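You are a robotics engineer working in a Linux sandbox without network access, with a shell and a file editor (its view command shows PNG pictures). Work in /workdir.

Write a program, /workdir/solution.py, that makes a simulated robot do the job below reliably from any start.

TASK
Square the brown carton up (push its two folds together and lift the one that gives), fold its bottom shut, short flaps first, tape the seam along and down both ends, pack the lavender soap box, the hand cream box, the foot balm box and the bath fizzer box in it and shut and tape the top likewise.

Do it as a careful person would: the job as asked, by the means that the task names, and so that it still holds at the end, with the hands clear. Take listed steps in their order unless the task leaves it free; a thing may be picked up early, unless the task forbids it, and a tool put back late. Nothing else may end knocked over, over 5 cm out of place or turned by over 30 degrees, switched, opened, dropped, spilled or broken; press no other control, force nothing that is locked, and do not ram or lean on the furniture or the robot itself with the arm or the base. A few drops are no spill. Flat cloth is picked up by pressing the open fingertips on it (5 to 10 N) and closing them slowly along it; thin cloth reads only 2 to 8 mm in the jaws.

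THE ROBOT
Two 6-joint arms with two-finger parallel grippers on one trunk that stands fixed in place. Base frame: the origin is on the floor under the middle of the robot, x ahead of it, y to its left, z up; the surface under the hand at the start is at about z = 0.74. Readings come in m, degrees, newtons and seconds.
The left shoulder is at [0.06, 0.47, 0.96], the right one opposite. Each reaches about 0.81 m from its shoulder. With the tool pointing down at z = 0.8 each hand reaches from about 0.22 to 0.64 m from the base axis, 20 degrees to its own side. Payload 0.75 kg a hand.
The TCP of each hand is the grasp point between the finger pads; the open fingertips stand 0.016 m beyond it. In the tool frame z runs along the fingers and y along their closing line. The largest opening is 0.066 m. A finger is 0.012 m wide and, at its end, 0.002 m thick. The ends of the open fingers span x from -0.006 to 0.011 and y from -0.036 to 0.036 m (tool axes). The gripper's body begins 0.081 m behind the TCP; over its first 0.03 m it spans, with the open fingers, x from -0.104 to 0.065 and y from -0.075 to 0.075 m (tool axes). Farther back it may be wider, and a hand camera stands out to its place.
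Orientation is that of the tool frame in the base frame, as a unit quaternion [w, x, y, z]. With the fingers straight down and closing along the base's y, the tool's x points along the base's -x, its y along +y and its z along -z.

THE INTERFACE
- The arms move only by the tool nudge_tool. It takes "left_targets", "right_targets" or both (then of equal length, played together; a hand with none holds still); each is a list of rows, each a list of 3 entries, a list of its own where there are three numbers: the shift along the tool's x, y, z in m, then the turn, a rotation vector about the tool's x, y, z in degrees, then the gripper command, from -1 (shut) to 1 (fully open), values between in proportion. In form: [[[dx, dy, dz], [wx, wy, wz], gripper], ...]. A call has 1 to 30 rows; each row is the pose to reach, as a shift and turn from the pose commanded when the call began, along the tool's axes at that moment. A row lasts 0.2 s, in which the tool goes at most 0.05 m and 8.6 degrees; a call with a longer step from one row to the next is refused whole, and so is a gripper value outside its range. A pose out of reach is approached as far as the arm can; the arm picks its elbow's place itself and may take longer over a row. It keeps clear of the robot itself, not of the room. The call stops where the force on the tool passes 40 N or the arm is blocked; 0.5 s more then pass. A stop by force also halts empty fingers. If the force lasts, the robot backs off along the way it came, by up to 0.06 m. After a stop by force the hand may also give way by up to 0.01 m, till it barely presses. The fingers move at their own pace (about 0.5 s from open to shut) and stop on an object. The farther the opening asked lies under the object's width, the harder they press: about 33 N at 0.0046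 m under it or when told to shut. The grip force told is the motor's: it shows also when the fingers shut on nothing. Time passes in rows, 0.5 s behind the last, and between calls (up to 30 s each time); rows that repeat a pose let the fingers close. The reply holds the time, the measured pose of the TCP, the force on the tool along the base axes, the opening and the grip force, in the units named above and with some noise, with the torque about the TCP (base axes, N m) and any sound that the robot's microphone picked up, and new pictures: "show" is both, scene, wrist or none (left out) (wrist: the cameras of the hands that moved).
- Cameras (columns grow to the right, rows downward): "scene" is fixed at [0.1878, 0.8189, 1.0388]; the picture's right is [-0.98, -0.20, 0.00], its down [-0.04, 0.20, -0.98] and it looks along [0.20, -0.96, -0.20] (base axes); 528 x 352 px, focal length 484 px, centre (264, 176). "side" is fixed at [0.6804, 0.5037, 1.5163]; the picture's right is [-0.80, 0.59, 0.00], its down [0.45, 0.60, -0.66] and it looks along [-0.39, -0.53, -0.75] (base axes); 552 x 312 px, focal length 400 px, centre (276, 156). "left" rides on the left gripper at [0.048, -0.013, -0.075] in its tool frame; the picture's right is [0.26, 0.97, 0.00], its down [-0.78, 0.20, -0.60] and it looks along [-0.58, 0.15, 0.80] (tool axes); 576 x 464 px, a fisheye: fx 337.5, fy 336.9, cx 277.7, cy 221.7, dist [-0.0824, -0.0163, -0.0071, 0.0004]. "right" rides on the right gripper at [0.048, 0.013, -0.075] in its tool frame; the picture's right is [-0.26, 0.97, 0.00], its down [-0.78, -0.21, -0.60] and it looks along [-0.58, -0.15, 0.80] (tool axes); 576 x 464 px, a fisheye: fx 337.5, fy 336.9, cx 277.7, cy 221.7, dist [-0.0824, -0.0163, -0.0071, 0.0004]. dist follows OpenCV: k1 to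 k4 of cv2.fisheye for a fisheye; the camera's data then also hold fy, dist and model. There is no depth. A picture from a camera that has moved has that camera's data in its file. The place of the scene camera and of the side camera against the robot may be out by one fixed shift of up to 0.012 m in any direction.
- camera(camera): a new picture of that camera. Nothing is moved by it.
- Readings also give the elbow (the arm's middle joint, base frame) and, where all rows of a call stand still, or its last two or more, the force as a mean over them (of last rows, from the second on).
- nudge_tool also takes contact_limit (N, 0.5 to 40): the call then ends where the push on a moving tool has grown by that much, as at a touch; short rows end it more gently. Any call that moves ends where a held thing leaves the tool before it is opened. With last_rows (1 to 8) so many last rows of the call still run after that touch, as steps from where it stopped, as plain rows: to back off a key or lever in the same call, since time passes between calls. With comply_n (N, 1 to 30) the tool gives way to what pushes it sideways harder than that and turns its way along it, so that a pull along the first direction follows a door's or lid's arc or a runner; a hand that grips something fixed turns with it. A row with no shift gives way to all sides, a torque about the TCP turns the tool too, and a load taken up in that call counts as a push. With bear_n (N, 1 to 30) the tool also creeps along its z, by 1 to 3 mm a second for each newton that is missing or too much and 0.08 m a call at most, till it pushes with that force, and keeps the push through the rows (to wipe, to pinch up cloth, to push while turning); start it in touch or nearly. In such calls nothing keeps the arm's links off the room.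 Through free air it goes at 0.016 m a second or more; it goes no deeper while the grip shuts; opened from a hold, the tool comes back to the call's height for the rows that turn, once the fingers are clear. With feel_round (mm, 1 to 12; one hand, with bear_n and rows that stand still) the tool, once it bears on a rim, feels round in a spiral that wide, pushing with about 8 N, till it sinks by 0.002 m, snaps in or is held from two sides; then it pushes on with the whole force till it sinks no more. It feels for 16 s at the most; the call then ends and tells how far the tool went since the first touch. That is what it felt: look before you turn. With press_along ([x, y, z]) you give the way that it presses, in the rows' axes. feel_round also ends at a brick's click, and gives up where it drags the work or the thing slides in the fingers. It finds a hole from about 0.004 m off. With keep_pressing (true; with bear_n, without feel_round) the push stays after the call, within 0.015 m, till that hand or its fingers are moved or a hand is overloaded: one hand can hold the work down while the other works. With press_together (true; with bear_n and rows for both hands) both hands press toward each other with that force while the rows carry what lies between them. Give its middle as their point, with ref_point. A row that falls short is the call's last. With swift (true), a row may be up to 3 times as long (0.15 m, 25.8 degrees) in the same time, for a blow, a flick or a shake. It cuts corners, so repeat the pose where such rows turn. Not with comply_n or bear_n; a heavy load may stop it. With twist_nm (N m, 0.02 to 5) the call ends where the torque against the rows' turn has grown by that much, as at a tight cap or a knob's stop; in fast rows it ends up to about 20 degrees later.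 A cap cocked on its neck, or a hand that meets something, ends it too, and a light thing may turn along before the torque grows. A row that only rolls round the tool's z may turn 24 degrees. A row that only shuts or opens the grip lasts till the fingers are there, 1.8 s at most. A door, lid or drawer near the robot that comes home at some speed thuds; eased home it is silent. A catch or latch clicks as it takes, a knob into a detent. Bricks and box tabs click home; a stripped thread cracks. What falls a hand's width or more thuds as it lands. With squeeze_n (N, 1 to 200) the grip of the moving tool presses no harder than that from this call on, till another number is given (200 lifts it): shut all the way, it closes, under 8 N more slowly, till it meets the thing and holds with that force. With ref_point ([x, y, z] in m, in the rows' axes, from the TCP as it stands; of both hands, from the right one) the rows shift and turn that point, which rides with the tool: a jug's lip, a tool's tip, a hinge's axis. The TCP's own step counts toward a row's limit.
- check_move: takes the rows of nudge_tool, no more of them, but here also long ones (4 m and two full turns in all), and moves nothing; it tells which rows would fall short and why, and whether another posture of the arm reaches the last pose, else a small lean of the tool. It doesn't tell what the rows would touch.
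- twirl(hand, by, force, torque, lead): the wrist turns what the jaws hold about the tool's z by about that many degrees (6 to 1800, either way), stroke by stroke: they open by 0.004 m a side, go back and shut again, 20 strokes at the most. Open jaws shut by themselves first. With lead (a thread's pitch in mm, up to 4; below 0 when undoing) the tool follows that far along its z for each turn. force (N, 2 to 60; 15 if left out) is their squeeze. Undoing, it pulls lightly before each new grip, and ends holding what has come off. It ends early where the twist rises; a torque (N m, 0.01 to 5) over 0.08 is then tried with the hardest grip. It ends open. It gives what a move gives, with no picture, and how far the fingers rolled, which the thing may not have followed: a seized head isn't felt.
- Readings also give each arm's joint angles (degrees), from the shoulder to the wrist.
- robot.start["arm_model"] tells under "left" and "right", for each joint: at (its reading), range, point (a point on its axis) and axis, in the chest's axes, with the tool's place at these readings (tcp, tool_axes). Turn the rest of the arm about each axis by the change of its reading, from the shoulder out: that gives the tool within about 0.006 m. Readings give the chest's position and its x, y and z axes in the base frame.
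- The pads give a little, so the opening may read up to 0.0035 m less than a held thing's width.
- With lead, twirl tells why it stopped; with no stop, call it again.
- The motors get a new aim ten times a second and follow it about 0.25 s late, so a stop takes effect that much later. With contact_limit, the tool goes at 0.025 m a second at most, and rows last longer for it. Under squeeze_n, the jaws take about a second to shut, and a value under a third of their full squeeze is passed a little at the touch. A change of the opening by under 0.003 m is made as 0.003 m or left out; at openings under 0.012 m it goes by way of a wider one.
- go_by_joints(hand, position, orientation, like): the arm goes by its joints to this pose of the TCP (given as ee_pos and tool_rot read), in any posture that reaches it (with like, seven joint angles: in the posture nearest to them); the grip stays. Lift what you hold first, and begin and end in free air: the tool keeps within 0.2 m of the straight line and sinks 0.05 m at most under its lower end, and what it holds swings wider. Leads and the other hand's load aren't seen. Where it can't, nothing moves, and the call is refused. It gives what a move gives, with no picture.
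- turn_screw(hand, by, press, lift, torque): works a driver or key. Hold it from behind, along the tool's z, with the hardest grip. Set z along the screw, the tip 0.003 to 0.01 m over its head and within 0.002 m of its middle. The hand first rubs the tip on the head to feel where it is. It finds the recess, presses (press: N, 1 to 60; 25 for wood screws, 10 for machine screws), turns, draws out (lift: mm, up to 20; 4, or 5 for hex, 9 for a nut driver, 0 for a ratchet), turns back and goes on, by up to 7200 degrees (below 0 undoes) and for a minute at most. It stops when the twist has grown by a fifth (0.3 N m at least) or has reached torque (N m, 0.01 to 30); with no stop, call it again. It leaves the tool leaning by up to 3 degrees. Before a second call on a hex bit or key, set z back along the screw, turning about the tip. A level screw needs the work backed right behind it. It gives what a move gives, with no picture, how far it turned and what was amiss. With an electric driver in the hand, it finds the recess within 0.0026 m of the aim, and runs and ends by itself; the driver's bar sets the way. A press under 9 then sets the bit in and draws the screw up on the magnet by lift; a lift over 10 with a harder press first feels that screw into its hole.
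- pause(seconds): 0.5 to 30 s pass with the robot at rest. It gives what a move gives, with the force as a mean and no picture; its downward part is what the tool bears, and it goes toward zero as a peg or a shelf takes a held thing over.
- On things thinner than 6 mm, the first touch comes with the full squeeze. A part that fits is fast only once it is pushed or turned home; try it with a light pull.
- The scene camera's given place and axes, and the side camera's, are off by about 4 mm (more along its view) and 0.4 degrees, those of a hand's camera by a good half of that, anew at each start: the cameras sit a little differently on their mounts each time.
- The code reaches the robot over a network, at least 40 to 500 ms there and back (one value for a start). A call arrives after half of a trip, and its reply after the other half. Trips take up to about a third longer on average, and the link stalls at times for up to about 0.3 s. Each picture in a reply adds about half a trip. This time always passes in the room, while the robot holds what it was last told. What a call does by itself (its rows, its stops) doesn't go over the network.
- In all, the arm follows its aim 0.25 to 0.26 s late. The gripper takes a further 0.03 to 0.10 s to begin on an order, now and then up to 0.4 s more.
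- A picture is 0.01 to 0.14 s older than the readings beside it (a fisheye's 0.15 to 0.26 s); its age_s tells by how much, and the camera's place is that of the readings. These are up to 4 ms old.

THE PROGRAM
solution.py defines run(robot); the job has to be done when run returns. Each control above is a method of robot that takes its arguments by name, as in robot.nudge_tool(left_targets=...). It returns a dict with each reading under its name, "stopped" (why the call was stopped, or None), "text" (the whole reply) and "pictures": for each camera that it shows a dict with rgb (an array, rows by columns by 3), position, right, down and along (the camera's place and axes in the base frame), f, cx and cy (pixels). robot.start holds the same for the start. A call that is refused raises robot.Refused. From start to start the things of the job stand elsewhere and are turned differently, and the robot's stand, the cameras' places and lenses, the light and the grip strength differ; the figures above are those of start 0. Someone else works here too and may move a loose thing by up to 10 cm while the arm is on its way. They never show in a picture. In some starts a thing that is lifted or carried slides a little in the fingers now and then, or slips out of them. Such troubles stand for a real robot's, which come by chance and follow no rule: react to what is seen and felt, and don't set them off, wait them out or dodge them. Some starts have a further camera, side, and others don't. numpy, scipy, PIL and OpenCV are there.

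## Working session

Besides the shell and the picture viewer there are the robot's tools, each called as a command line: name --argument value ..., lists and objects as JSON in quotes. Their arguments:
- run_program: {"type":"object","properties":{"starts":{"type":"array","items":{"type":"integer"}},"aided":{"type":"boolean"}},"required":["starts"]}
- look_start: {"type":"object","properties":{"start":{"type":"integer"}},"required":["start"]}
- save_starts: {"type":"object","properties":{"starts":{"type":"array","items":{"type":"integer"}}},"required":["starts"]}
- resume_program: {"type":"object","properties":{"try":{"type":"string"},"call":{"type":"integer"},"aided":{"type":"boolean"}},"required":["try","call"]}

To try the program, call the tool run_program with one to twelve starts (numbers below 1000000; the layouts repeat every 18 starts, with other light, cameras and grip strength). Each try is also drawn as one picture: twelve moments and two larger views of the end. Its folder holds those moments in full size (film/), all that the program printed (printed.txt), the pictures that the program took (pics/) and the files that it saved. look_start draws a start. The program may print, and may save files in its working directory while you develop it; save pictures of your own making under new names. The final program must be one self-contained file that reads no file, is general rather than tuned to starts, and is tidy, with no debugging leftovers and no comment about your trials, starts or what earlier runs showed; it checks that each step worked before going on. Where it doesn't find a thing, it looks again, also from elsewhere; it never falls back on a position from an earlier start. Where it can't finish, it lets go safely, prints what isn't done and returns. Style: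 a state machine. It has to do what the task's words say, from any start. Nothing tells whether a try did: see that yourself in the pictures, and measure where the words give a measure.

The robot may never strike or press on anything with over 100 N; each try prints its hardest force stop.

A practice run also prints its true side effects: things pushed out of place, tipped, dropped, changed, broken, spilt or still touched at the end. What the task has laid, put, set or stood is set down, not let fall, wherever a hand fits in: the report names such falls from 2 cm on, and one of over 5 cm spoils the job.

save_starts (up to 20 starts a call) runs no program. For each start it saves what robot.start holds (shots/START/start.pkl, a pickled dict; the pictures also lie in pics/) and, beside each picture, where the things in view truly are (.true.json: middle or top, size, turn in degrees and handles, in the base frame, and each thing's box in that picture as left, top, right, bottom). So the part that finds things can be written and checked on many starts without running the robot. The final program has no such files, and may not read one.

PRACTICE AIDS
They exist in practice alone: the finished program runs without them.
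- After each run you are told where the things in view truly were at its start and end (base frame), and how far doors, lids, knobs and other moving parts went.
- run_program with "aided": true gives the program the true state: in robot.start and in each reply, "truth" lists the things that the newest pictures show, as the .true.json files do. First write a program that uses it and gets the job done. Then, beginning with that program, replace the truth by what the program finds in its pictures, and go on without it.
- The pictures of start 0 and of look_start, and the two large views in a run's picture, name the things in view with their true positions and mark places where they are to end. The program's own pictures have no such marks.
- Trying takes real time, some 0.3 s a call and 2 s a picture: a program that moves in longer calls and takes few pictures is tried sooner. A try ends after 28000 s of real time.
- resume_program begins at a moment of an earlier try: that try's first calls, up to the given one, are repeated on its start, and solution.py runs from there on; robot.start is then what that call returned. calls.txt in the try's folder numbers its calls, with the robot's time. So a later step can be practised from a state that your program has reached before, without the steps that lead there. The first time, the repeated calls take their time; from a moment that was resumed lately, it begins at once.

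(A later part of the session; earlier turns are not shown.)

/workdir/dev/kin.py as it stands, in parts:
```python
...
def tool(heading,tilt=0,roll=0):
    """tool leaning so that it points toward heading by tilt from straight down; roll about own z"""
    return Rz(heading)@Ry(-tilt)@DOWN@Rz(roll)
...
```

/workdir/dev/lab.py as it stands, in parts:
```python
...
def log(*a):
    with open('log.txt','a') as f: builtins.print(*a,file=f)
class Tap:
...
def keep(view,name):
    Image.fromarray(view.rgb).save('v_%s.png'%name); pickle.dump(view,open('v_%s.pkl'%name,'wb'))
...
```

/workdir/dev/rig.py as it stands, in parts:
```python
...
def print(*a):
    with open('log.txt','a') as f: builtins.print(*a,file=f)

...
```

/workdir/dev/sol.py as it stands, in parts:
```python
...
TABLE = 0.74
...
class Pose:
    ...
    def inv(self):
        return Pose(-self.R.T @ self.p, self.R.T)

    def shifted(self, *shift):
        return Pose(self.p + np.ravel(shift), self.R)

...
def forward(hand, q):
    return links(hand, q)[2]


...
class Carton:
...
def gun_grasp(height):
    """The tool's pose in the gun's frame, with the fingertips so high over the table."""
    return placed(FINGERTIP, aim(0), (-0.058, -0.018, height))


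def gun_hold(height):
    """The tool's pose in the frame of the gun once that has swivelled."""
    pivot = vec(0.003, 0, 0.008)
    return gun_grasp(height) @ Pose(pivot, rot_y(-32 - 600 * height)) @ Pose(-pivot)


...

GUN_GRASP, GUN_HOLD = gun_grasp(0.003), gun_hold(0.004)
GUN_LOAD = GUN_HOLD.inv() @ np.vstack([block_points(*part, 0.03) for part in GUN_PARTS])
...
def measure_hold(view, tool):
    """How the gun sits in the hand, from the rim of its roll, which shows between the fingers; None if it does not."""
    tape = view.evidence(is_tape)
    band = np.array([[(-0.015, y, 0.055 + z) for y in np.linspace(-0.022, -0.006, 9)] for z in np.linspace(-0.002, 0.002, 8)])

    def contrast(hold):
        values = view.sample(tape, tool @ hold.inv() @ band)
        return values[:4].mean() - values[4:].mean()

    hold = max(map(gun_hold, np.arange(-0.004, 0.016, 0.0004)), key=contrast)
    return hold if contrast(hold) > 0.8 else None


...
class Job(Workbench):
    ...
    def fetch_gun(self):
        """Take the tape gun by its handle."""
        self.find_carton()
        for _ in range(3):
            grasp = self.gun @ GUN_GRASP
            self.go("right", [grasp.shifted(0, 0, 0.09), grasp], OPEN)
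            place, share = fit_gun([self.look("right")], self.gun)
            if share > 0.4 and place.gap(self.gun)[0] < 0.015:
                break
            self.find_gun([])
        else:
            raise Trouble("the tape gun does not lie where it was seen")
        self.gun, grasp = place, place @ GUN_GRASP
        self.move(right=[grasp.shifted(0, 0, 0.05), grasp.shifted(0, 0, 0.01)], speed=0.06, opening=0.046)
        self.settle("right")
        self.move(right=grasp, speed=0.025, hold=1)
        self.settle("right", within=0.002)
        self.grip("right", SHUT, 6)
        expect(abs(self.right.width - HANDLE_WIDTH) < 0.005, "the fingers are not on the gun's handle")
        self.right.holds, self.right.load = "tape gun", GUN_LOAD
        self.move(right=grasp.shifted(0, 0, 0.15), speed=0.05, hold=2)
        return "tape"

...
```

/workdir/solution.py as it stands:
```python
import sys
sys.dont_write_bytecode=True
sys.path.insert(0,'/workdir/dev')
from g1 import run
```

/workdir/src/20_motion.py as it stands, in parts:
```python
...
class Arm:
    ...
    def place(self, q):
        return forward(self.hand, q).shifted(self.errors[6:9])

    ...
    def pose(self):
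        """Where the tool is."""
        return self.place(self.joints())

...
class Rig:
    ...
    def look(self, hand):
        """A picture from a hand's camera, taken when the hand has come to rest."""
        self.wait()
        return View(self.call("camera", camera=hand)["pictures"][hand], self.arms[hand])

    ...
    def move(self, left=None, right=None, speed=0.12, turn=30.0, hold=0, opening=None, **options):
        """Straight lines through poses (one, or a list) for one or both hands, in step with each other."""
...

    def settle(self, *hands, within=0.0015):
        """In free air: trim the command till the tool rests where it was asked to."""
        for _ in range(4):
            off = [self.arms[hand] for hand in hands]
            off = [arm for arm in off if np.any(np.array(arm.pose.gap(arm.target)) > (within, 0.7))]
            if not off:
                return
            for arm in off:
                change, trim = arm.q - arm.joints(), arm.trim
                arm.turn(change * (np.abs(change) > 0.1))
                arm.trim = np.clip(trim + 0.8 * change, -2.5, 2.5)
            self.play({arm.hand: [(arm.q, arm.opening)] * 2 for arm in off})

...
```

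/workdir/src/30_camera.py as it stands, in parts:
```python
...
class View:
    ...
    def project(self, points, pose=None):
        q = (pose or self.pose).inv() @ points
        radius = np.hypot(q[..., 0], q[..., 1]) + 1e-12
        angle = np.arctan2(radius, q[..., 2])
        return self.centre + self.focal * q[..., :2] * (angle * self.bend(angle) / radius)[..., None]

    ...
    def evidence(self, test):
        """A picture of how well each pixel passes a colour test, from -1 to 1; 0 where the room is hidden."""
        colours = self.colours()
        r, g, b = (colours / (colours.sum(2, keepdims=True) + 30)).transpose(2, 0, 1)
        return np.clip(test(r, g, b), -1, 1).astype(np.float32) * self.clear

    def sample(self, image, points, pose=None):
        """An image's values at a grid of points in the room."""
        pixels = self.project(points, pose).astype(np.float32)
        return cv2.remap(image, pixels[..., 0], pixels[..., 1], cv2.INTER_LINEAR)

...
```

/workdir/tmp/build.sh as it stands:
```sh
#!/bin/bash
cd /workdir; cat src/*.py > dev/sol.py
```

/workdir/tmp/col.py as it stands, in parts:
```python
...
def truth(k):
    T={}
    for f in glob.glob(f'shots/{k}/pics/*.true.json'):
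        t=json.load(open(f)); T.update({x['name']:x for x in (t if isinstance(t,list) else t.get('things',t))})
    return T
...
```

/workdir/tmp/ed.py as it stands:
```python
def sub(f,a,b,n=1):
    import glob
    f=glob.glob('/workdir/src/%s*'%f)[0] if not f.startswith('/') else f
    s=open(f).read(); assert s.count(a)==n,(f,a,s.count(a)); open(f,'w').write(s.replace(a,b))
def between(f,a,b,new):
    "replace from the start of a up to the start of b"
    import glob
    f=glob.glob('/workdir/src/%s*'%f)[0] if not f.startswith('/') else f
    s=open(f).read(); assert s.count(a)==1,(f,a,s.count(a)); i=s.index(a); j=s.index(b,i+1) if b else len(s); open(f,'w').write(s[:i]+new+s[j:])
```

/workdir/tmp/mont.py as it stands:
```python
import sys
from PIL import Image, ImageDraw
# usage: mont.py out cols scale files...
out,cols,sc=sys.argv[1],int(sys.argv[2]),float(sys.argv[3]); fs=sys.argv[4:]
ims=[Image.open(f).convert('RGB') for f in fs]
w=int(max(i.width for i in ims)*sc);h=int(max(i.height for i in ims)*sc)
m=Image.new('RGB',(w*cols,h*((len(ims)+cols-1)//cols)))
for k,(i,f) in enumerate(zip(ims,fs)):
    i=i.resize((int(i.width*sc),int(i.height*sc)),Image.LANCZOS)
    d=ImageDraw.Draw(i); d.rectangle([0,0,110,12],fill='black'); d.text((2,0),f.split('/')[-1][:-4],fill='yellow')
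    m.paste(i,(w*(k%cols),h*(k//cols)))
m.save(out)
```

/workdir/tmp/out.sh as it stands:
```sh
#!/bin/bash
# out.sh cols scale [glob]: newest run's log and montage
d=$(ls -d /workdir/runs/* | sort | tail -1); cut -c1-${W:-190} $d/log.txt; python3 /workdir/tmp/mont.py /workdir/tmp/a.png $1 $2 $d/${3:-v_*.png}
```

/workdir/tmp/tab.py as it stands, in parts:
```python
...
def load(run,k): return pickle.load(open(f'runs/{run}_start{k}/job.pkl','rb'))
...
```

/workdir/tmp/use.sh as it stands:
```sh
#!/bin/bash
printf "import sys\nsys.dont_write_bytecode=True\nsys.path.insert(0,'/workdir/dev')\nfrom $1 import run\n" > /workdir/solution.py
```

resume_program --try "056_start1" --call 275 --aided true

```text
start 1: the program ran to its end; ended at 631 s after 27 calls; force stops 0; side effects: care carton back bottom is still touched; care carton front bottom is still touched; care gun is still touched; picture: runs/060_start1/film.png
truly, at the start (base frame, m): brown carton middle [0.446, -0.038, 0.742], turned -105.0 degrees; lavender soap box middle [0.355, 0.338, 0.759], turned -62.0 degrees; brown carton inside top [0.403, -0.027, 0.813], turned -105.0 degrees; hand cream box middle [0.432, 0.373, 0.761], turned -62.0 degrees; foot balm box middle [0.416, 0.214, 0.758], turned -62.0 degrees; bath fizzer box middle [0.494, 0.247, 0.769], turned -62.0 degrees; brown carton left bottom flap middle [0.374, 0.012, 0.748], turned to 0.0 degrees (shut 90.0, open 0.0); brown carton front bottom flap middle [0.362, -0.016, 0.742], turned to 0.0 degrees (shut 90.0, open 0.0); brown carton left wall middle [0.454, -0.009, 0.748], turned to 2.0 degrees (shut 90.0, open 0.0); brown carton back bottom flap middle [0.327, -0.152, 0.751], turned to 0.0 degrees (shut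 90.0, open 0.0); brown carton back wall middle [0.41, -0.174, 0.751], turned to 178.0 degrees (shut 90.0, open 0.0); brown carton right bottom flap middle [0.323, -0.182, 0.744], turned to -0.0 degrees (shut 90.0, open 0.0); brown carton left top flap middle [0.533, -0.03, 0.748], turned to 0.0 degrees (shut 90.0, open 0.0); brown carton front top flap middle [0.529, -0.06, 0.742], turned to 0.0 degrees (shut 90.0, open 0.0); brown carton right wall middle [0.402, -0.203, 0.744], turned to 2.0 degrees (shut 90.0, open 0.0); brown carton back top flap middle [0.494, -0.196, 0.751], turned to 0.0 degrees (shut 90.0, open 0.0)
truly, at the end (base frame, m): brown carton middle [0.361, -0.17, 0.861], turned -17.0 degrees; lavender soap box middle [0.354, 0.38, 0.759], turned -62.0 degrees; brown carton inside top [0.382, -0.102, 0.906], turned -17.0 degrees; hand cream box middle [0.432, 0.416, 0.761], turned -62.0 degrees; foot balm box middle [0.416, 0.257, 0.758], turned -62.0 degrees; bath fizzer box middle [0.494, 0.29, 0.769], turned -62.0 degrees; brown carton left bottom flap middle [0.319, -0.083, 0.899], turned to 105.5 degrees (shut 90.0, open 0.0); brown carton back bottom flap middle [0.396, -0.068, 0.912], turned to 90.8 degrees (shut 90.0, open 0.0); brown carton front bottom flap middle [0.372, -0.136, 0.911], turned to 91.0 degrees (shut 90.0, open 0.0); tape gun middle [0.578, -0.172, 1.015], turned -151.0 degrees; brown carton left wall middle [0.286, -0.072, 0.861], turned to 88.6 degrees (shut 90.0, open 0.0); brown carton back wall middle [0.406, -0.034, 0.861], turned to 91.4 degrees (shut 90.0, open 0.0); brown carton right bottom flap middle [0.448, -0.121, 0.903], turned to 99.1 degrees (shut 90.0, open 0.0); brown carton left top flap middle [0.286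, -0.072, 0.779], turned to -0.0 degrees (shut 90.0, open 0.0); brown carton right wall middle [0.481, -0.132, 0.861], turned to 88.6 degrees (shut 90.0, open 0.0); brown carton back top flap middle [0.406, -0.034, 0.775], turned to 1.0 degrees (shut 90.0, open 0.0)
truly, parts that move: brown carton left bottom flap turns from 90 (shut) to 0 (open) degrees: 0 at the start, 0 to 105.6 on the way, 105.5 at the end; brown carton front bottom flap turns from 90 (shut) to 0 (open) degrees: 0 at the start, 0 to 91 on the way, 91 at the end; brown carton left wall turns from 90 (shut) to 0 (open) degrees: 2 at the start, 2 to 88.6 on the way, 88.6 at the end; brown carton back bottom flap turns from 90 (shut) to 0 (open) degrees: 0 at the start, 0 to 90.8 on the way, 90.8 at the end; brown carton back wall turns from 90 (shut) to 0 (open) degrees: 178 at the start, 91.4 to 178 on the way, 91.4 at the end; brown carton right bottom flap turns from 90 (shut) to 0 (open) degrees: -0 at the start, -0 to 99.1 on the way, 99.1 at the end; brown carton left top flap turns from 90 (shut) to 0 (open) degrees: 0 at the start, 0 to 0 on the way, -0 at the end; brown carton front top flap turns from 90 (shut) to 0 (open) degrees: 0 at the start, 0 to 1 on the way, 0.6 at the end
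```

```bash
cd /workdir; W=220 tmp/out.sh 2 0.8 'v_*.png'; tail -8 runs/060_start1/calls.txt | cut -c1-150; tail -6 runs/060_start1/rec.txt | cut -c1-260; ls runs/060_start1/pics | tail -3
```

```text
resumed fetch_gun 275
>> fetch gun
   fit#282 [ 0.382 -0.109  0.911] yaw 162.6 skew 1.6 [93. 90. 93. 97.] share 0.80 n 388 moved [-7.  2.]
TRUE [-306.  309. -104.] rot [-1.9 -0.4]
   cpu 1.1
SNAP tape call 296 t 622.9
>> tape
TROUBLE the tape gun has slipped ['File "/workdir/dev/sol.py", line 1803, in step', 'File "/workdir/dev/sol.py", line 2024, in tape', 'File "/workdir/dev/sol.py", line 24, in expect']
#299 t=629.4  l e[ 4.3 -9.9 37. ] 4.4° F[ 0.8 -1.7 14.6] w65.6 r e[ 0.2 -1.8 -8.6] 1.6° F[-8.8 -1.8 -6.6] w19.8
   box#302 [ 0.383 -0.102  0.861] yaw -17.5 up [-0.002 -0.002 -1.   ] rms 1.0 bbf=90 btf=1 bw=91 fbf=91 lbf=105 ltf=0 lw=88 rbf=99 rw=88
   est centre [ 0.382 -0.109  0.861] yaw 162.6 skew 1.6 [93. 90. 93. 97.]
295 621.3 s camera
296 622.9 s pause
297 628.1 s nudge_tool
298 629.4 s pause
299 629.7 s camera
300 630.1 s camera
301 630.6 s camera
302 631.1 s camera
296 0 -65.261 32.073 81.988 4.133 26.76 -1.449 -65.156 30.766 80.255 4.982 26.411 -1.342 1.3 -1.3 14.4 -0.03 -0.02 -0.07 -1.0 1.0 1.0 1.0 -0.589 -1.0 -0.178 -0.821 -0.513 -0.046 0.341 -0.137 -65.032 33.01 82.038 4.379 26.707 -1.312 1.0
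296 1 1.538 7.868 108.496 2.812 66.227 6.394 1.188 9.144 109.478 3.88 65.771 5.545 1.1 -0.8 -7.8 0.0 0.19 -0.07 -0.724 -1.0 -1.0 0.352 1.0 0.291 -0.129 -0.049 0.018 -1.367 -0.019 0.87 1.725 8.785 108.783 4.191 66.146 5.466 1.0
297 0 -65.261 32.073 81.988 4.133 26.76 -1.449 -65.141 30.715 80.343 4.966 26.372 -1.318 1.4 -1.9 14.5 0.0 -0.03 0.03 -1.0 1.0 1.0 1.0 -0.589 -1.0 -0.178 -0.821 -0.513 -0.046 0.341 -0.137 -65.032 33.01 82.038 4.379 26.707 -1.312 0.0
297 1 16.957 31.354 57.232 54.014 68.227 118.446 16.836 31.636 57.67 53.853 68.774 118.558 -7.2 -2.9 -6.4 0.06 -0.07 -0.02 1.0 1.0 -1.0 1.0 1.0 1.0 -0.039 -0.012 0.018 -0.869 -0.019 0.53 16.916 31.148 57.592 54.733 68.147 117.717 0.0
298 0 -65.261 32.073 81.988 4.133 26.76 -1.449 -65.141 30.715 80.343 4.966 26.372 -1.318 0.8 -1.7 14.6 -0.03 -0.09 -0.02 -1.0 1.0 1.0 1.0 -0.589 -1.0 -0.178 -0.821 -0.513 -0.046 0.341 -0.137 -65.032 33.01 82.038 4.379 26.707 -1.312 1.0
298 1 16.957 31.354 57.232 54.014 68.227 118.446 16.826 31.821 57.435 53.936 68.858 118.598 -8.8 -1.8 -6.6 0.1 -0.09 -0.11 1.0 1.0 -1.0 1.0 1.0 1.0 -0.039 -0.012 0.018 -0.869 -0.019 0.53 16.916 31.148 57.592 54.733 68.147 117.717 1.0
352_side.png
353_scene.json
353_scene.png
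```

```bash
cd /workdir; ls runs/060_start1/pics | tail -14; python3 tmp/mont.py tmp/a.png 3 1 runs/060_start1/v_lifted.png $(ls runs/060_start1/pics/*right.png | tail -1) $(ls runs/060_start1/pics/*side.png | tail -1); grep -E '^(28[5-9]|29[0-7]) 1' runs/060_start1/rec.txt | cut -d' ' -f1,9-17,27-38
```

```text
332_right.json
332_right.png
335_right.json
335_right.png
346_right.json
346_right.png
350_right.json
350_right.png
351_scene.json
351_scene.png
352_side.json
352_side.png
353_scene.json
353_scene.png
286 1.795 26.098 115.96 5.531 41.532 4.77 0.6 -0.1 1.8 0.01 0.013 -0.045 -0.065 0.109 0.375 1.725 25.931 115.736 4.191 42.047 5.466
287 1.763 26.202 115.725 4.86 42.476 5.283 -2.1 -0.2 0.7 -0.046 -0.12 -0.225 -1.137 0.521 0.932 1.725 25.931 115.736 4.191 42.047 5.466
288 1.749 26.302 115.556 3.786 42.24 5.514 0.9 0.8 -3.0 -0.076 -0.337 -0.216 -1.672 0.178 1.079 1.725 25.931 115.736 4.191 42.047 5.466
289 1.768 25.544 115.551 4.216 42.175 5.679 4.3 0.3 -3.8 -0.095 -0.634 -0.073 -1.347 0.024 1.04 1.725 25.931 115.736 4.191 42.047 5.466
290 1.599 25.492 115.713 4.529 41.841 5.025 0.7 0.7 1.6 -0.129 -0.324 0.074 -1.367 -0.079 0.87 1.725 25.931 115.736 4.191 42.047 5.466
291 1.658 27.503 115.856 4.407 40.272 5.092 0.4 0.2 2.2 -0.129 -0.197 0.074 -1.367 -0.079 0.87 1.725 27.468 115.755 4.191 40.491 5.466
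292 1.595 27.577 115.909 4.589 40.263 4.769 -2.7 0.1 6.3 -0.129 -0.197 0.074 -1.367 -0.079 0.87 1.725 27.468 115.755 4.191 40.491 5.466
293 1.197 9.291 109.546 3.898 65.784 5.54 1.1 -0.4 -7.4 -0.129 -0.049 0.018 -1.367 -0.019 0.87 1.725 8.785 108.783 4.191 66.146 5.466
294 1.185 9.219 109.554 3.889 65.735 5.532 1.5 -0.2 -7.3 -0.129 -0.049 0.018 -1.367 -0.019 0.87 1.725 8.785 108.783 4.191 66.146 5.466
296 1.188 9.144 109.478 3.88 65.771 5.545 1.1 -0.8 -7.8 -0.129 -0.049 0.018 -1.367 -0.019 0.87 1.725 8.785 108.783 4.191 66.146 5.466
297 16.836 31.636 57.67 53.853 68.774 118.558 -7.2 -2.9 -6.4 -0.039 -0.012 0.018 -0.869 -0.019 0.53 16.916 31.148 57.592 54.733 68.147 117.717
```

View /workdir/tmp/a.png

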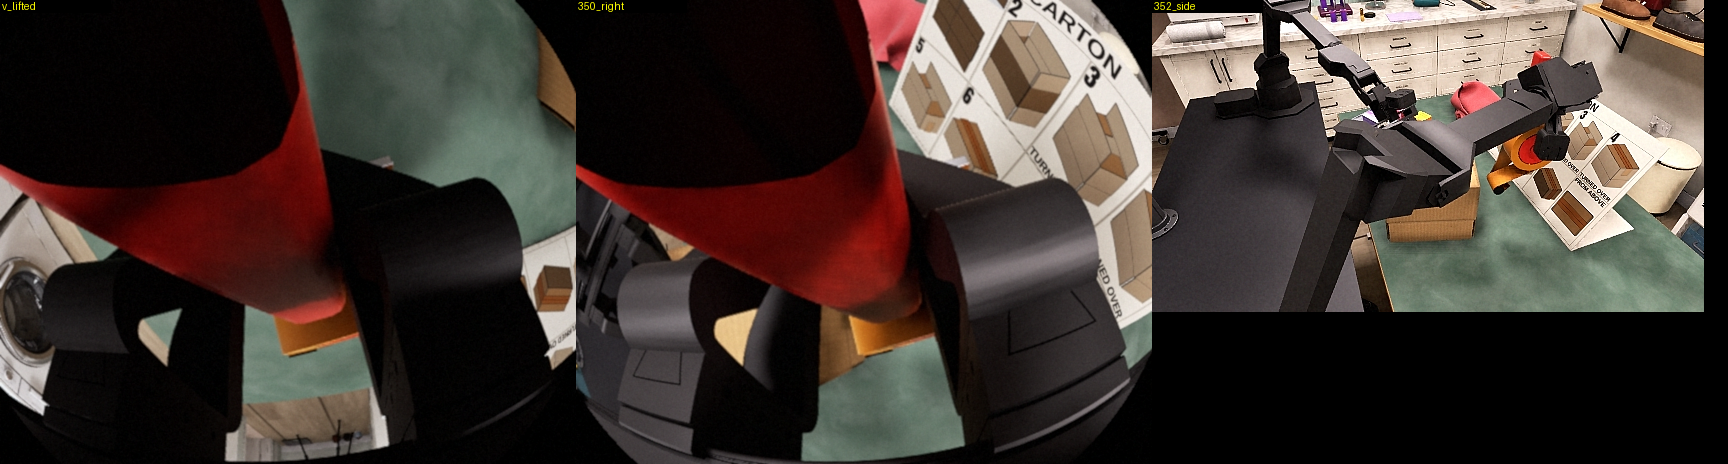

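```bash
cd /workdir; cat > tmp/h8.py <<'E'
import sys,glob,pickle; sys.dont_write_bytecode=True; sys.path.insert(0,'/workdir/dev')
from lab import *
f=[f for f in glob.glob('/workdir/snaps/622.9*')][0]; J=pickle.load(open(f,'rb'))[0]; arm=J.right
v=pickle.load(open('runs/060_start1/v_lifted.pkl','rb')); tool=arm.place(v.joints+arm.errors[:6])
ims=[]
for rgb in (v.rgb,np.array(Image.open('runs/060_start1/pics/350_right.png'))[...,:3]):
    v.rgb=rgb; tape=v.evidence(is_tape); im=rgb.copy()
    band = np.array([[(-0.015, y, 0.055 + z) for y in np.linspace(-0.022, -0.006, 9)] for z in np.linspace(-0.002, 0.002, 8)])
    c=[]
    for d in np.arange(-.004,.004,.001):
        val=v.sample(tape,tool@gun_hold(d).inv()@band); c.append(val[:4].mean()-val[4:].mean())
    print(np.round(c,2))
    for p in v.project(tool@gun_hold(0).inv()@band).reshape(-1,2): im[int(p[1]),int(p[0])]=(0,0,255)
    ims.append(np.vstack([cv2.resize(a[290:390,230:400],None,fx=3,fy=3,interpolation=cv2.INTER_NEAREST) for a in (im,np.repeat((127*(tape+1)).astype(np.uint8)[...,None],3,2))]))
Image.fromarray(np.hstack(ims)).save('tmp/a.png')
E
python3 tmp/h8.py
```

```text
[ 0.01  0.08  0.39  0.67  0.36  0.03 -0.01  0.  ]
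[ 0.01  0.07  0.36  0.67  0.4   0.03 -0.01  0.  ]
```

View /workdir/tmp/a.png

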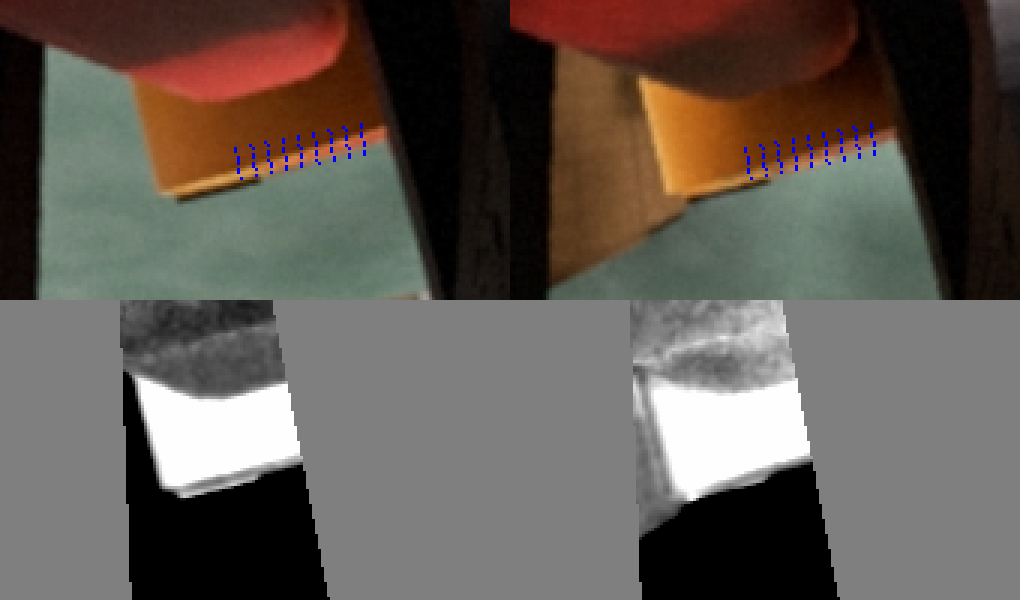

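```bash
cd /workdir/tmp; cat > e.py <<'E'
from ed import *
sub('65','np.linspace(-0.022, -0.006, 9)','np.linspace(-0.029, -0.017, 9)')
sub('65','contrast(hold) > 0.8','contrast(hold) > 0.5')
sub('65','gun_grasp(0.003), gun_hold(0.004)','gun_grasp(0.007), gun_hold(0.005)')
sub('65','np.arange(-0.004, 0.016, 0.0004)','np.arange(-0.005, 0.016, 0.0004)')
sub('20','within=0.0015','within=0.002')
sub('20','(within, 0.7)','(within, 1.0)')
sub('80','self.settle("right", within=0.002)','self.settle("right", within=0.003)')
E
python3 e.py; cd ..; bash tmp/build.sh; python3 tmp/h7.py
```

```text
058_start1/v_302 [-168.  -32.  110.] u -6.6 true -10.8 [ 0.   35.24  0.  ]
058_start1/v_326 [-167.  -32.  111.] u -5.4 true -6.8 [ 0.   35.48  0.  ]
058_start1/v_356 [-166.  -32.  113.] u -2.9 true -6.0 [ 0.   35.96  0.  ]
058_start1/v_386 [-155.  -32.  129.] u 16.8 true 15.4 [ 0.  39.8  0. ]
059_start1/v_lifted [-165.  -32.  115.] u -0.4 true 0.0 [ 0.   36.44  0.  ]
```

resume_program --try "056_start1" --call 275 --aided true

```text
start 1: the program ran to its end; ended at 629 s after 25 calls; force stops 0; side effects: care carton back bottom is still touched; care carton front bottom is still touched; care gun is still touched; picture: runs/061_start1/film.png
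truly, at the start (base frame, m): brown carton middle [0.446, -0.038, 0.742], turned -105.0 degrees; lavender soap box middle [0.355, 0.338, 0.759], turned -62.0 degrees; brown carton inside top [0.403, -0.027, 0.813], turned -105.0 degrees; hand cream box middle [0.432, 0.373, 0.761], turned -62.0 degrees; foot balm box middle [0.416, 0.214, 0.758], turned -62.0 degrees; bath fizzer box middle [0.494, 0.247, 0.769], turned -62.0 degrees; brown carton left bottom flap middle [0.374, 0.012, 0.748], turned to 0.0 degrees (shut 90.0, open 0.0); brown carton front bottom flap middle [0.362, -0.016, 0.742], turned to 0.0 degrees (shut 90.0, open 0.0); brown carton left wall middle [0.454, -0.009, 0.748], turned to 2.0 degrees (shut 90.0, open 0.0); brown carton back bottom flap middle [0.327, -0.152, 0.751], turned to 0.0 degrees (shut 90.0, open 0.0); brown carton back wall middle [0.41, -0.174, 0.751], turned to 178.0 degrees (shut 90.0, open 0.0); brown carton right bottom flap middle [0.323, -0.182, 0.744], turned to -0.0 degrees (shut 90.0, open 0.0); brown carton left top flap middle [0.533, -0.03, 0.748], turned to 0.0 degrees (shut 90.0, open 0.0); brown carton front top flap middle [0.529, -0.06, 0.742], turned to 0.0 degrees (shut 90.0, open 0.0); brown carton right wall middle [0.402, -0.203, 0.744], turned to 2.0 degrees (shut 90.0, open 0.0); brown carton back top flap middle [0.494, -0.196, 0.751], turned to 0.0 degrees (shut 90.0, open 0.0)
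truly, at the end (base frame, m): brown carton middle [0.361, -0.17, 0.861], turned -17.0 degrees; lavender soap box middle [0.354, 0.38, 0.759], turned -62.0 degrees; brown carton inside top [0.382, -0.102, 0.906], turned -17.0 degrees; hand cream box middle [0.432, 0.416, 0.761], turned -62.0 degrees; foot balm box middle [0.416, 0.257, 0.758], turned -62.0 degrees; bath fizzer box middle [0.494, 0.29, 0.769], turned -62.0 degrees; brown carton left bottom flap middle [0.319, -0.083, 0.899], turned to 105.5 degrees (shut 90.0, open 0.0); brown carton back bottom flap middle [0.396, -0.068, 0.912], turned to 90.8 degrees (shut 90.0, open 0.0); brown carton front bottom flap middle [0.372, -0.136, 0.911], turned to 91.0 degrees (shut 90.0, open 0.0); brown carton left wall middle [0.286, -0.072, 0.861], turned to 88.6 degrees (shut 90.0, open 0.0); tape gun middle [0.589, -0.128, 1.017], turned 119.0 degrees; brown carton back wall middle [0.406, -0.034, 0.861], turned to 91.4 degrees (shut 90.0, open 0.0); brown carton right bottom flap middle [0.448, -0.121, 0.903], turned to 99.1 degrees (shut 90.0, open 0.0); brown carton left top flap middle [0.286, -0.072, 0.779], turned to -0.0 degrees (shut 90.0, open 0.0); brown carton right wall middle [0.481, -0.132, 0.861], turned to 88.6 degrees (shut 90.0, open 0.0); brown carton back top flap middle [0.406, -0.034, 0.775], turned to 1.0 degrees (shut 90.0, open 0.0)
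truly, parts that move: brown carton left bottom flap turns from 90 (shut) to 0 (open) degrees: 0 at the start, 0 to 105.6 on the way, 105.5 at the end; brown carton front bottom flap turns from 90 (shut) to 0 (open) degrees: 0 at the start, 0 to 91 on the way, 91 at the end; brown carton left wall turns from 90 (shut) to 0 (open) degrees: 2 at the start, 2 to 88.6 on the way, 88.6 at the end; brown carton back bottom flap turns from 90 (shut) to 0 (open) degrees: 0 at the start, 0 to 90.8 on the way, 90.8 at the end; brown carton back wall turns from 90 (shut) to 0 (open) degrees: 178 at the start, 91.4 to 178 on the way, 91.4 at the end; brown carton right bottom flap turns from 90 (shut) to 0 (open) degrees: -0 at the start, -0 to 99.1 on the way, 99.1 at the end; brown carton left top flap turns from 90 (shut) to 0 (open) degrees: 0 at the start, 0 to 0 on the way, -0 at the end; brown carton front top flap turns from 90 (shut) to 0 (open) degrees: 0 at the start, 0 to 1 on the way, 0.6 at the end
```

```bash
cd /workdir; W=220 tmp/out.sh 2 0.8 'v_*.png' | grep -v '^>>'; d=runs/061_start1;  python3 tmp/mont.py tmp/a.png 3 1 $d/v_lifted.png $(ls $d/pics/*right.png | tail -1) $(ls $d/pics/*side.png | tail -1); grep -E '^(28[5-9]|29[0-7]) 1' $d/rec.txt | cut -d' ' -f1,9-17,33-38
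```

```text
resumed fetch_gun 275
   fit#282 [ 0.382 -0.109  0.911] yaw 162.7 skew 1.8 [93. 90. 94. 87.] share 0.77 n 396 moved [-7.  2.]
TRUE [-280.  318. -144.] rot [ 0.9 -0.4]
   cpu 1.1
SNAP tape call 294 t 620.6
TROUBLE the tape gun has slipped ['File "/workdir/dev/sol.py", line 1803, in step', 'File "/workdir/dev/sol.py", line 2024, in tape', 'File "/workdir/dev/sol.py", line 24, in expect']
#297 t=626.8  l e[ 4.2 -9.9 37. ] 4.4° F[ 0.4 -0.3 14. ] w65.6 r e[-0.1 -3.8 -6.3] 2.0° F[-9.  -1.6 -6.7] w21.8
   box#300 [ 0.383 -0.102  0.861] yaw -17.5 up [-0.002 -0.002 -1.   ] rms 1.0 bbf=90 btf=1 bw=91 fbf=91 lbf=105 ltf=0 lw=88 rbf=99 rw=88
   est centre [ 0.382 -0.109  0.861] yaw 162.7 skew 1.8 [93. 90. 94. 87.]
286 1.735 25.389 115.992 5.623 42.207 4.681 0.5 -0.1 1.8 1.73 25.31 115.74 4.191 42.664 5.4
287 1.793 25.612 115.854 4.462 42.718 5.406 -3.5 -0.5 1.9 1.73 25.31 115.74 4.191 42.664 5.4
288 1.778 25.732 115.434 4.411 43.031 4.987 -0.2 1.0 -2.9 1.73 25.31 115.74 4.191 42.664 5.4
289 1.631 26.936 115.428 4.466 41.036 4.827 0.3 -0.3 2.1 1.73 26.835 115.785 4.191 41.094 5.4
290 1.642 27.055 115.369 4.129 41.096 5.098 -2.8 -1.0 5.0 1.73 26.835 115.785 4.191 41.094 5.4
291 1.333 9.236 108.94 3.636 66.45 5.716 1.6 0.6 -7.6 1.73 8.417 108.434 4.191 66.863 5.4
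292 1.337 9.165 108.947 3.628 66.4 5.724 1.6 0.1 -7.6 1.73 8.417 108.434 4.191 66.863 5.4
294 1.335 9.195 108.775 3.624 66.542 5.732 2.1 0.6 -6.3 1.73 8.417 108.434 4.191 66.863 5.4
295 16.534 31.474 57.531 53.801 69.418 119.112 -8.3 -2.6 -5.7 16.93 31.27 57.041 53.988 68.707 118.312
296 16.558 31.588 57.27 53.683 69.455 119.542 -9.0 -1.6 -6.7 16.93 31.27 57.041 53.988 68.707 118.312
```

View /workdir/tmp/a.png

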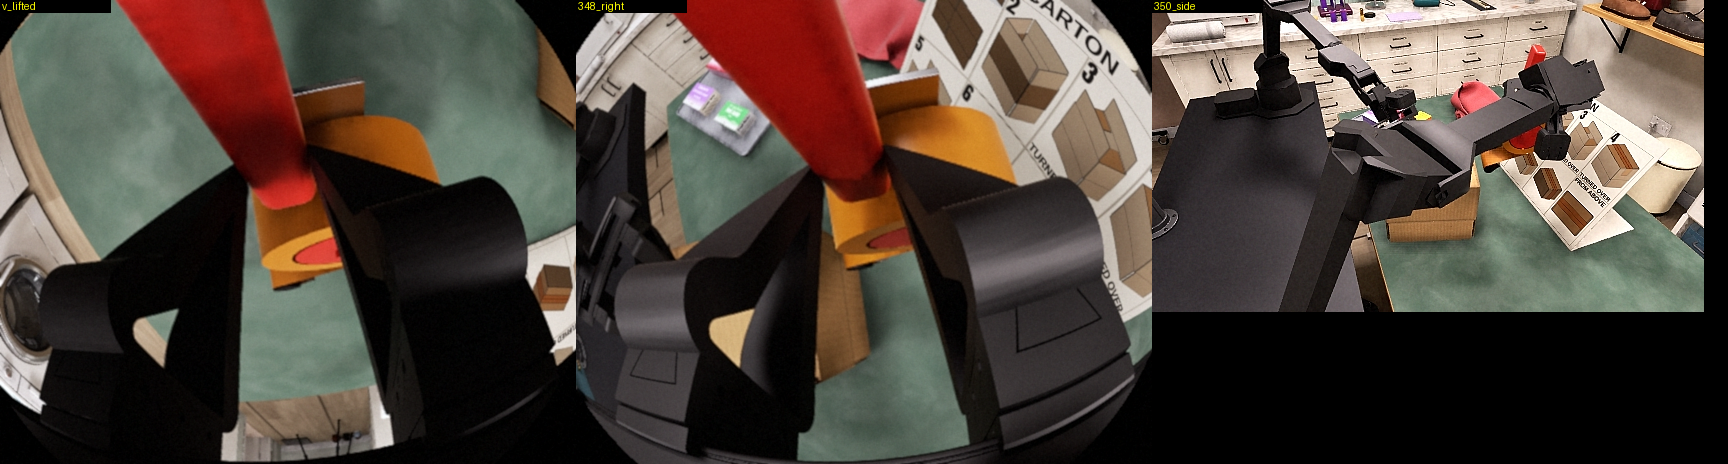

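```bash
cd /workdir; cat > dev/g3.py <<'E'
from lab import *
import glob
def run(robot):
    tap=Tap(robot); J=pickle.load(open(glob.glob('/workdir/snaps/620.6*')[0],'rb'))[0]; J.robot=tap
    for a in J.arms.values(): a.reply=robot.start
    rows=[l.split() for l in open('/workdir/runs/061_start1/rec.txt') if l.startswith('290 1')][0]; v=np.array(rows,float)
    a=J.right; a.sent=forward('right',v[2:8]); a.drift,a.trim,a.q=v[20:26],v[26:32],v[32:38]+a.errors[:6]
    g=a.target
    def show(tag):
        vw=J.look('right'); keep(vw,tag); t=tap.truth['tape gun']; T=a.pose.shifted(.003,.007,0).inv(); c,h=T@np.array(t['centre']),T@np.array(t['handles'][0])
        log(tag,'z',round(a.pose.p[2]-TABLE,3),'centre',np.round(1e3*c),'handle',np.round(1e3*h),'swivel %.1f'%np.degrees(np.arctan2(c[2]-h[2],h[0]-c[0])),'w %.1f'%(1e3*a.width),np.round(a.force,1),tap.last['right_gripper_force'])
    show('0')
    for k,z in enumerate((.03,.06,.09,.12,.15)):
        J.move(right=g.shifted(0,0,z),speed=.05); show(str(k+1))
E
bash tmp/use.sh g3
```

```text
(no output)
```

resume_program --try "061_start1" --call 290 --aided true

```text
start 1: the program crashed; ended at 615 s after 1 calls; force stops 0; side effects: care carton back bottom is still touched; care carton front bottom is still touched; care gun is still touched; picture: runs/062_start1/film.png
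truly, at the start (base frame, m): brown carton middle [0.446, -0.038, 0.742], turned -105.0 degrees; lavender soap box middle [0.355, 0.338, 0.759], turned -62.0 degrees; brown carton inside top [0.403, -0.027, 0.813], turned -105.0 degrees; hand cream box middle [0.432, 0.373, 0.761], turned -62.0 degrees; foot balm box middle [0.416, 0.214, 0.758], turned -62.0 degrees; bath fizzer box middle [0.494, 0.247, 0.769], turned -62.0 degrees; brown carton left bottom flap middle [0.374, 0.012, 0.748], turned to 0.0 degrees (shut 90.0, open 0.0); brown carton front bottom flap middle [0.362, -0.016, 0.742], turned to 0.0 degrees (shut 90.0, open 0.0); brown carton left wall middle [0.454, -0.009, 0.748], turned to 2.0 degrees (shut 90.0, open 0.0); brown carton back bottom flap middle [0.327, -0.152, 0.751], turned to 0.0 degrees (shut 90.0, open 0.0); brown carton back wall middle [0.41, -0.174, 0.751], turned to 178.0 degrees (shut 90.0, open 0.0); brown carton right bottom flap middle [0.323, -0.182, 0.744], turned to -0.0 degrees (shut 90.0, open 0.0); brown carton left top flap middle [0.533, -0.03, 0.748], turned to 0.0 degrees (shut 90.0, open 0.0); brown carton front top flap middle [0.529, -0.06, 0.742], turned to 0.0 degrees (shut 90.0, open 0.0); brown carton right wall middle [0.402, -0.203, 0.744], turned to 2.0 degrees (shut 90.0, open 0.0); brown carton back top flap middle [0.494, -0.196, 0.751], turned to 0.0 degrees (shut 90.0, open 0.0)
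truly, at the end (base frame, m): brown carton middle [0.361, -0.17, 0.861], turned -17.0 degrees; lavender soap box middle [0.354, 0.38, 0.759], turned -62.0 degrees; brown carton inside top [0.382, -0.102, 0.906], turned -17.0 degrees; hand cream box middle [0.432, 0.416, 0.761], turned -62.0 degrees; foot balm box middle [0.416, 0.257, 0.758], turned -62.0 degrees; bath fizzer box middle [0.494, 0.29, 0.769], turned -62.0 degrees; brown carton left bottom flap middle [0.319, -0.083, 0.899], turned to 105.6 degrees (shut 90.0, open 0.0); brown carton back bottom flap middle [0.396, -0.068, 0.912], turned to 90.8 degrees (shut 90.0, open 0.0); brown carton front bottom flap middle [0.372, -0.136, 0.911], turned to 91.0 degrees (shut 90.0, open 0.0); tape gun middle [0.47, -0.43, 0.769], turned 0.0 degrees; brown carton left wall middle [0.286, -0.072, 0.861], turned to 88.6 degrees (shut 90.0, open 0.0); brown carton back wall middle [0.406, -0.034, 0.861], turned to 91.4 degrees (shut 90.0, open 0.0); brown carton right bottom flap middle [0.448, -0.121, 0.903], turned to 99.1 degrees (shut 90.0, open 0.0); brown carton left top flap middle [0.286, -0.072, 0.779], turned to -0.0 degrees (shut 90.0, open 0.0); brown carton back top flap middle [0.406, -0.034, 0.775], turned to 1.0 degrees (shut 90.0, open 0.0); brown carton front top flap middle [0.361, -0.17, 0.775], turned to 0.6 degrees (shut 90.0, open 0.0)
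truly, parts that move: brown carton left bottom flap turns from 90 (shut) to 0 (open) degrees: 0 at the start, 0 to 105.6 on the way, 105.6 at the end; brown carton front bottom flap turns from 90 (shut) to 0 (open) degrees: 0 at the start, 0 to 91 on the way, 91 at the end; brown carton left wall turns from 90 (shut) to 0 (open) degrees: 2 at the start, 2 to 88.6 on the way, 88.6 at the end; brown carton back bottom flap turns from 90 (shut) to 0 (open) degrees: 0 at the start, 0 to 90.8 on the way, 90.8 at the end; brown carton back wall turns from 90 (shut) to 0 (open) degrees: 178 at the start, 91.4 to 178 on the way, 91.4 at the end; brown carton right bottom flap turns from 90 (shut) to 0 (open) degrees: -0 at the start, -0 to 99.1 on the way, 99.1 at the end; brown carton left top flap turns from 90 (shut) to 0 (open) degrees: 0 at the start, 0 to 0 on the way, -0 at the end; brown carton front top flap turns from 90 (shut) to 0 (open) degrees: 0 at the start, 0 to 1 on the way, 0.6 at the end
Traceback (most recent call last):
  File "/workdir/dev/g3.py", line 12, in run
    show('0')
    ~~~~^^^^^
  File "/workdir/dev/g3.py", line 10, in show
    vw=J.look('right'); keep(vw,tag); t=tap.truth['tape gun']; T=a.pose.shifted(.003,.007,0).inv(); c,h=T@np.array(t['centre']),T@np.array(t['handles'][0])
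  File "/workdir/dev/sol.py", line 320, in look
    self.wait()
    ~~~~~~~~~^^
  File "/workdir/dev/sol.py", line 316, in wait
    self.call("pause", seconds=seconds)
    ~~~~~~~~~^^^^^^^^^^^^^^^^^^^^^^^^^^
  File "/workdir/dev/sol.py", line 309, in call
    reply = getattr(self.robot, name)(**arguments)
  File "/workdir/dev/lab.py", line 28, in g
    for h,a in s.job.arms.items():
               ^^^^^^^^^^
AttributeError: 'function' object has no attribute 'arms'
```

```bash
cd /workdir; W=220 tmp/out.sh 3 0.6 'v_*.png'
```

```text
cut: /workdir/runs/062_start1/log.txt: No such file or directory
Traceback (most recent call last):
  File "/workdir/tmp/mont.py", line 5, in <module>
    ims=[Image.open(f).convert('RGB') for f in fs]
         ~~~~~~~~~~^^^
FileNotFoundError: [Errno 2] No such file or directory: '/workdir/runs/062_start1/v_*.png'
```

```bash
cd /workdir; sed -i 's/J.robot=tap$/J.robot=tap; tap.job=J/' dev/g3.py; grep -n "tap.job" dev/g3.py
```

```text
4:    tap=Tap(robot); J=pickle.load(open(glob.glob('/workdir/snaps/620.6*')[0],'rb'))[0]; J.robot=tap; tap.job=J
```

resume_program --try "061_start1" --call 290 --aided true

```text
start 1: the program ran to its end; ended at 632 s after 17 calls; force stops 0; side effects: care carton back bottom is still touched; care carton front bottom is still touched; care gun is still touched; picture: runs/063_start1/film.png
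truly, at the start (base frame, m): brown carton middle [0.446, -0.038, 0.742], turned -105.0 degrees; lavender soap box middle [0.355, 0.338, 0.759], turned -62.0 degrees; brown carton inside top [0.403, -0.027, 0.813], turned -105.0 degrees; hand cream box middle [0.432, 0.373, 0.761], turned -62.0 degrees; foot balm box middle [0.416, 0.214, 0.758], turned -62.0 degrees; bath fizzer box middle [0.494, 0.247, 0.769], turned -62.0 degrees; brown carton left bottom flap middle [0.374, 0.012, 0.748], turned to 0.0 degrees (shut 90.0, open 0.0); brown carton front bottom flap middle [0.362, -0.016, 0.742], turned to 0.0 degrees (shut 90.0, open 0.0); brown carton left wall middle [0.454, -0.009, 0.748], turned to 2.0 degrees (shut 90.0, open 0.0); brown carton back bottom flap middle [0.327, -0.152, 0.751], turned to 0.0 degrees (shut 90.0, open 0.0); brown carton back wall middle [0.41, -0.174, 0.751], turned to 178.0 degrees (shut 90.0, open 0.0); brown carton right bottom flap middle [0.323, -0.182, 0.744], turned to -0.0 degrees (shut 90.0, open 0.0); brown carton left top flap middle [0.533, -0.03, 0.748], turned to 0.0 degrees (shut 90.0, open 0.0); brown carton front top flap middle [0.529, -0.06, 0.742], turned to 0.0 degrees (shut 90.0, open 0.0); brown carton right wall middle [0.402, -0.203, 0.744], turned to 2.0 degrees (shut 90.0, open 0.0); brown carton back top flap middle [0.494, -0.196, 0.751], turned to 0.0 degrees (shut 90.0, open 0.0)
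truly, at the end (base frame, m): brown carton middle [0.361, -0.17, 0.861], turned -17.0 degrees; lavender soap box middle [0.354, 0.38, 0.759], turned -62.0 degrees; brown carton inside top [0.382, -0.102, 0.906], turned -17.0 degrees; hand cream box middle [0.432, 0.416, 0.761], turned -62.0 degrees; foot balm box middle [0.416, 0.257, 0.758], turned -62.0 degrees; bath fizzer box middle [0.494, 0.29, 0.769], turned -62.0 degrees; brown carton left bottom flap middle [0.319, -0.083, 0.899], turned to 105.6 degrees (shut 90.0, open 0.0); brown carton back bottom flap middle [0.396, -0.068, 0.912], turned to 90.8 degrees (shut 90.0, open 0.0); brown carton front bottom flap middle [0.372, -0.136, 0.911], turned to 91.0 degrees (shut 90.0, open 0.0); tape gun middle [0.463, -0.435, 0.877], turned -1.0 degrees; brown carton left wall middle [0.286, -0.072, 0.861], turned to 88.6 degrees (shut 90.0, open 0.0); brown carton back wall middle [0.406, -0.034, 0.861], turned to 91.4 degrees (shut 90.0, open 0.0); brown carton right bottom flap middle [0.448, -0.121, 0.903], turned to 99.1 degrees (shut 90.0, open 0.0); brown carton left top flap middle [0.286, -0.072, 0.779], turned to -0.0 degrees (shut 90.0, open 0.0); brown carton right wall middle [0.481, -0.132, 0.861], turned to 88.6 degrees (shut 90.0, open 0.0); brown carton back top flap middle [0.406, -0.034, 0.775], turned to 0.9 degrees (shut 90.0, open 0.0)
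truly, parts that move: brown carton left bottom flap turns from 90 (shut) to 0 (open) degrees: 0 at the start, 0 to 105.6 on the way, 105.6 at the end; brown carton front bottom flap turns from 90 (shut) to 0 (open) degrees: 0 at the start, 0 to 91 on the way, 91 at the end; brown carton left wall turns from 90 (shut) to 0 (open) degrees: 2 at the start, 2 to 88.6 on the way, 88.6 at the end; brown carton back bottom flap turns from 90 (shut) to 0 (open) degrees: 0 at the start, 0 to 90.8 on the way, 90.8 at the end; brown carton back wall turns from 90 (shut) to 0 (open) degrees: 178 at the start, 91.4 to 178 on the way, 91.4 at the end; brown carton right bottom flap turns from 90 (shut) to 0 (open) degrees: -0 at the start, -0 to 99.1 on the way, 99.1 at the end; brown carton left top flap turns from 90 (shut) to 0 (open) degrees: 0 at the start, 0 to 0 on the way, -0 at the end; brown carton front top flap turns from 90 (shut) to 0 (open) degrees: 0 at the start, 0 to 0.6 on the way, 0.6 at the end
```

```bash
cd /workdir; W=220 tmp/out.sh 3 0.6 'v_*.png'
```

```text
0 z 0.023 centre [-51.  18.  -6.] handle [42.  0. -6.] swivel 0.2 w 21.8 [-2.2 -0.4  3.6] 22.3
1 z 0.05 centre [-53.  18.   1.] handle [ 40.   0. -11.] swivel 7.3 w 21.8 [ 0.7  0.7 -7.2] 22.1
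2 z 0.079 centre [-54.  18.  10.] handle [ 36.   0. -16.] swivel 16.2 w 21.8 [ 2.3  0.  -7.2] 21.8
3 z 0.109 centre [-53.  18.  19.] handle [ 32.   1. -21.] swivel 25.4 w 21.8 [ 1.   0.4 -7.2] 21.4
4 z 0.14 centre [-51.  18.  29.] handle [ 26.   0. -26.] swivel 35.8 w 21.8 [ 1.1 -0.3 -9. ] 22.3
5 z 0.168 centre [-50.  18.  30.] handle [ 25.   0. -26.] swivel 37.3 w 21.8 [ 3.1  0.2 -7.8] 21.9
```

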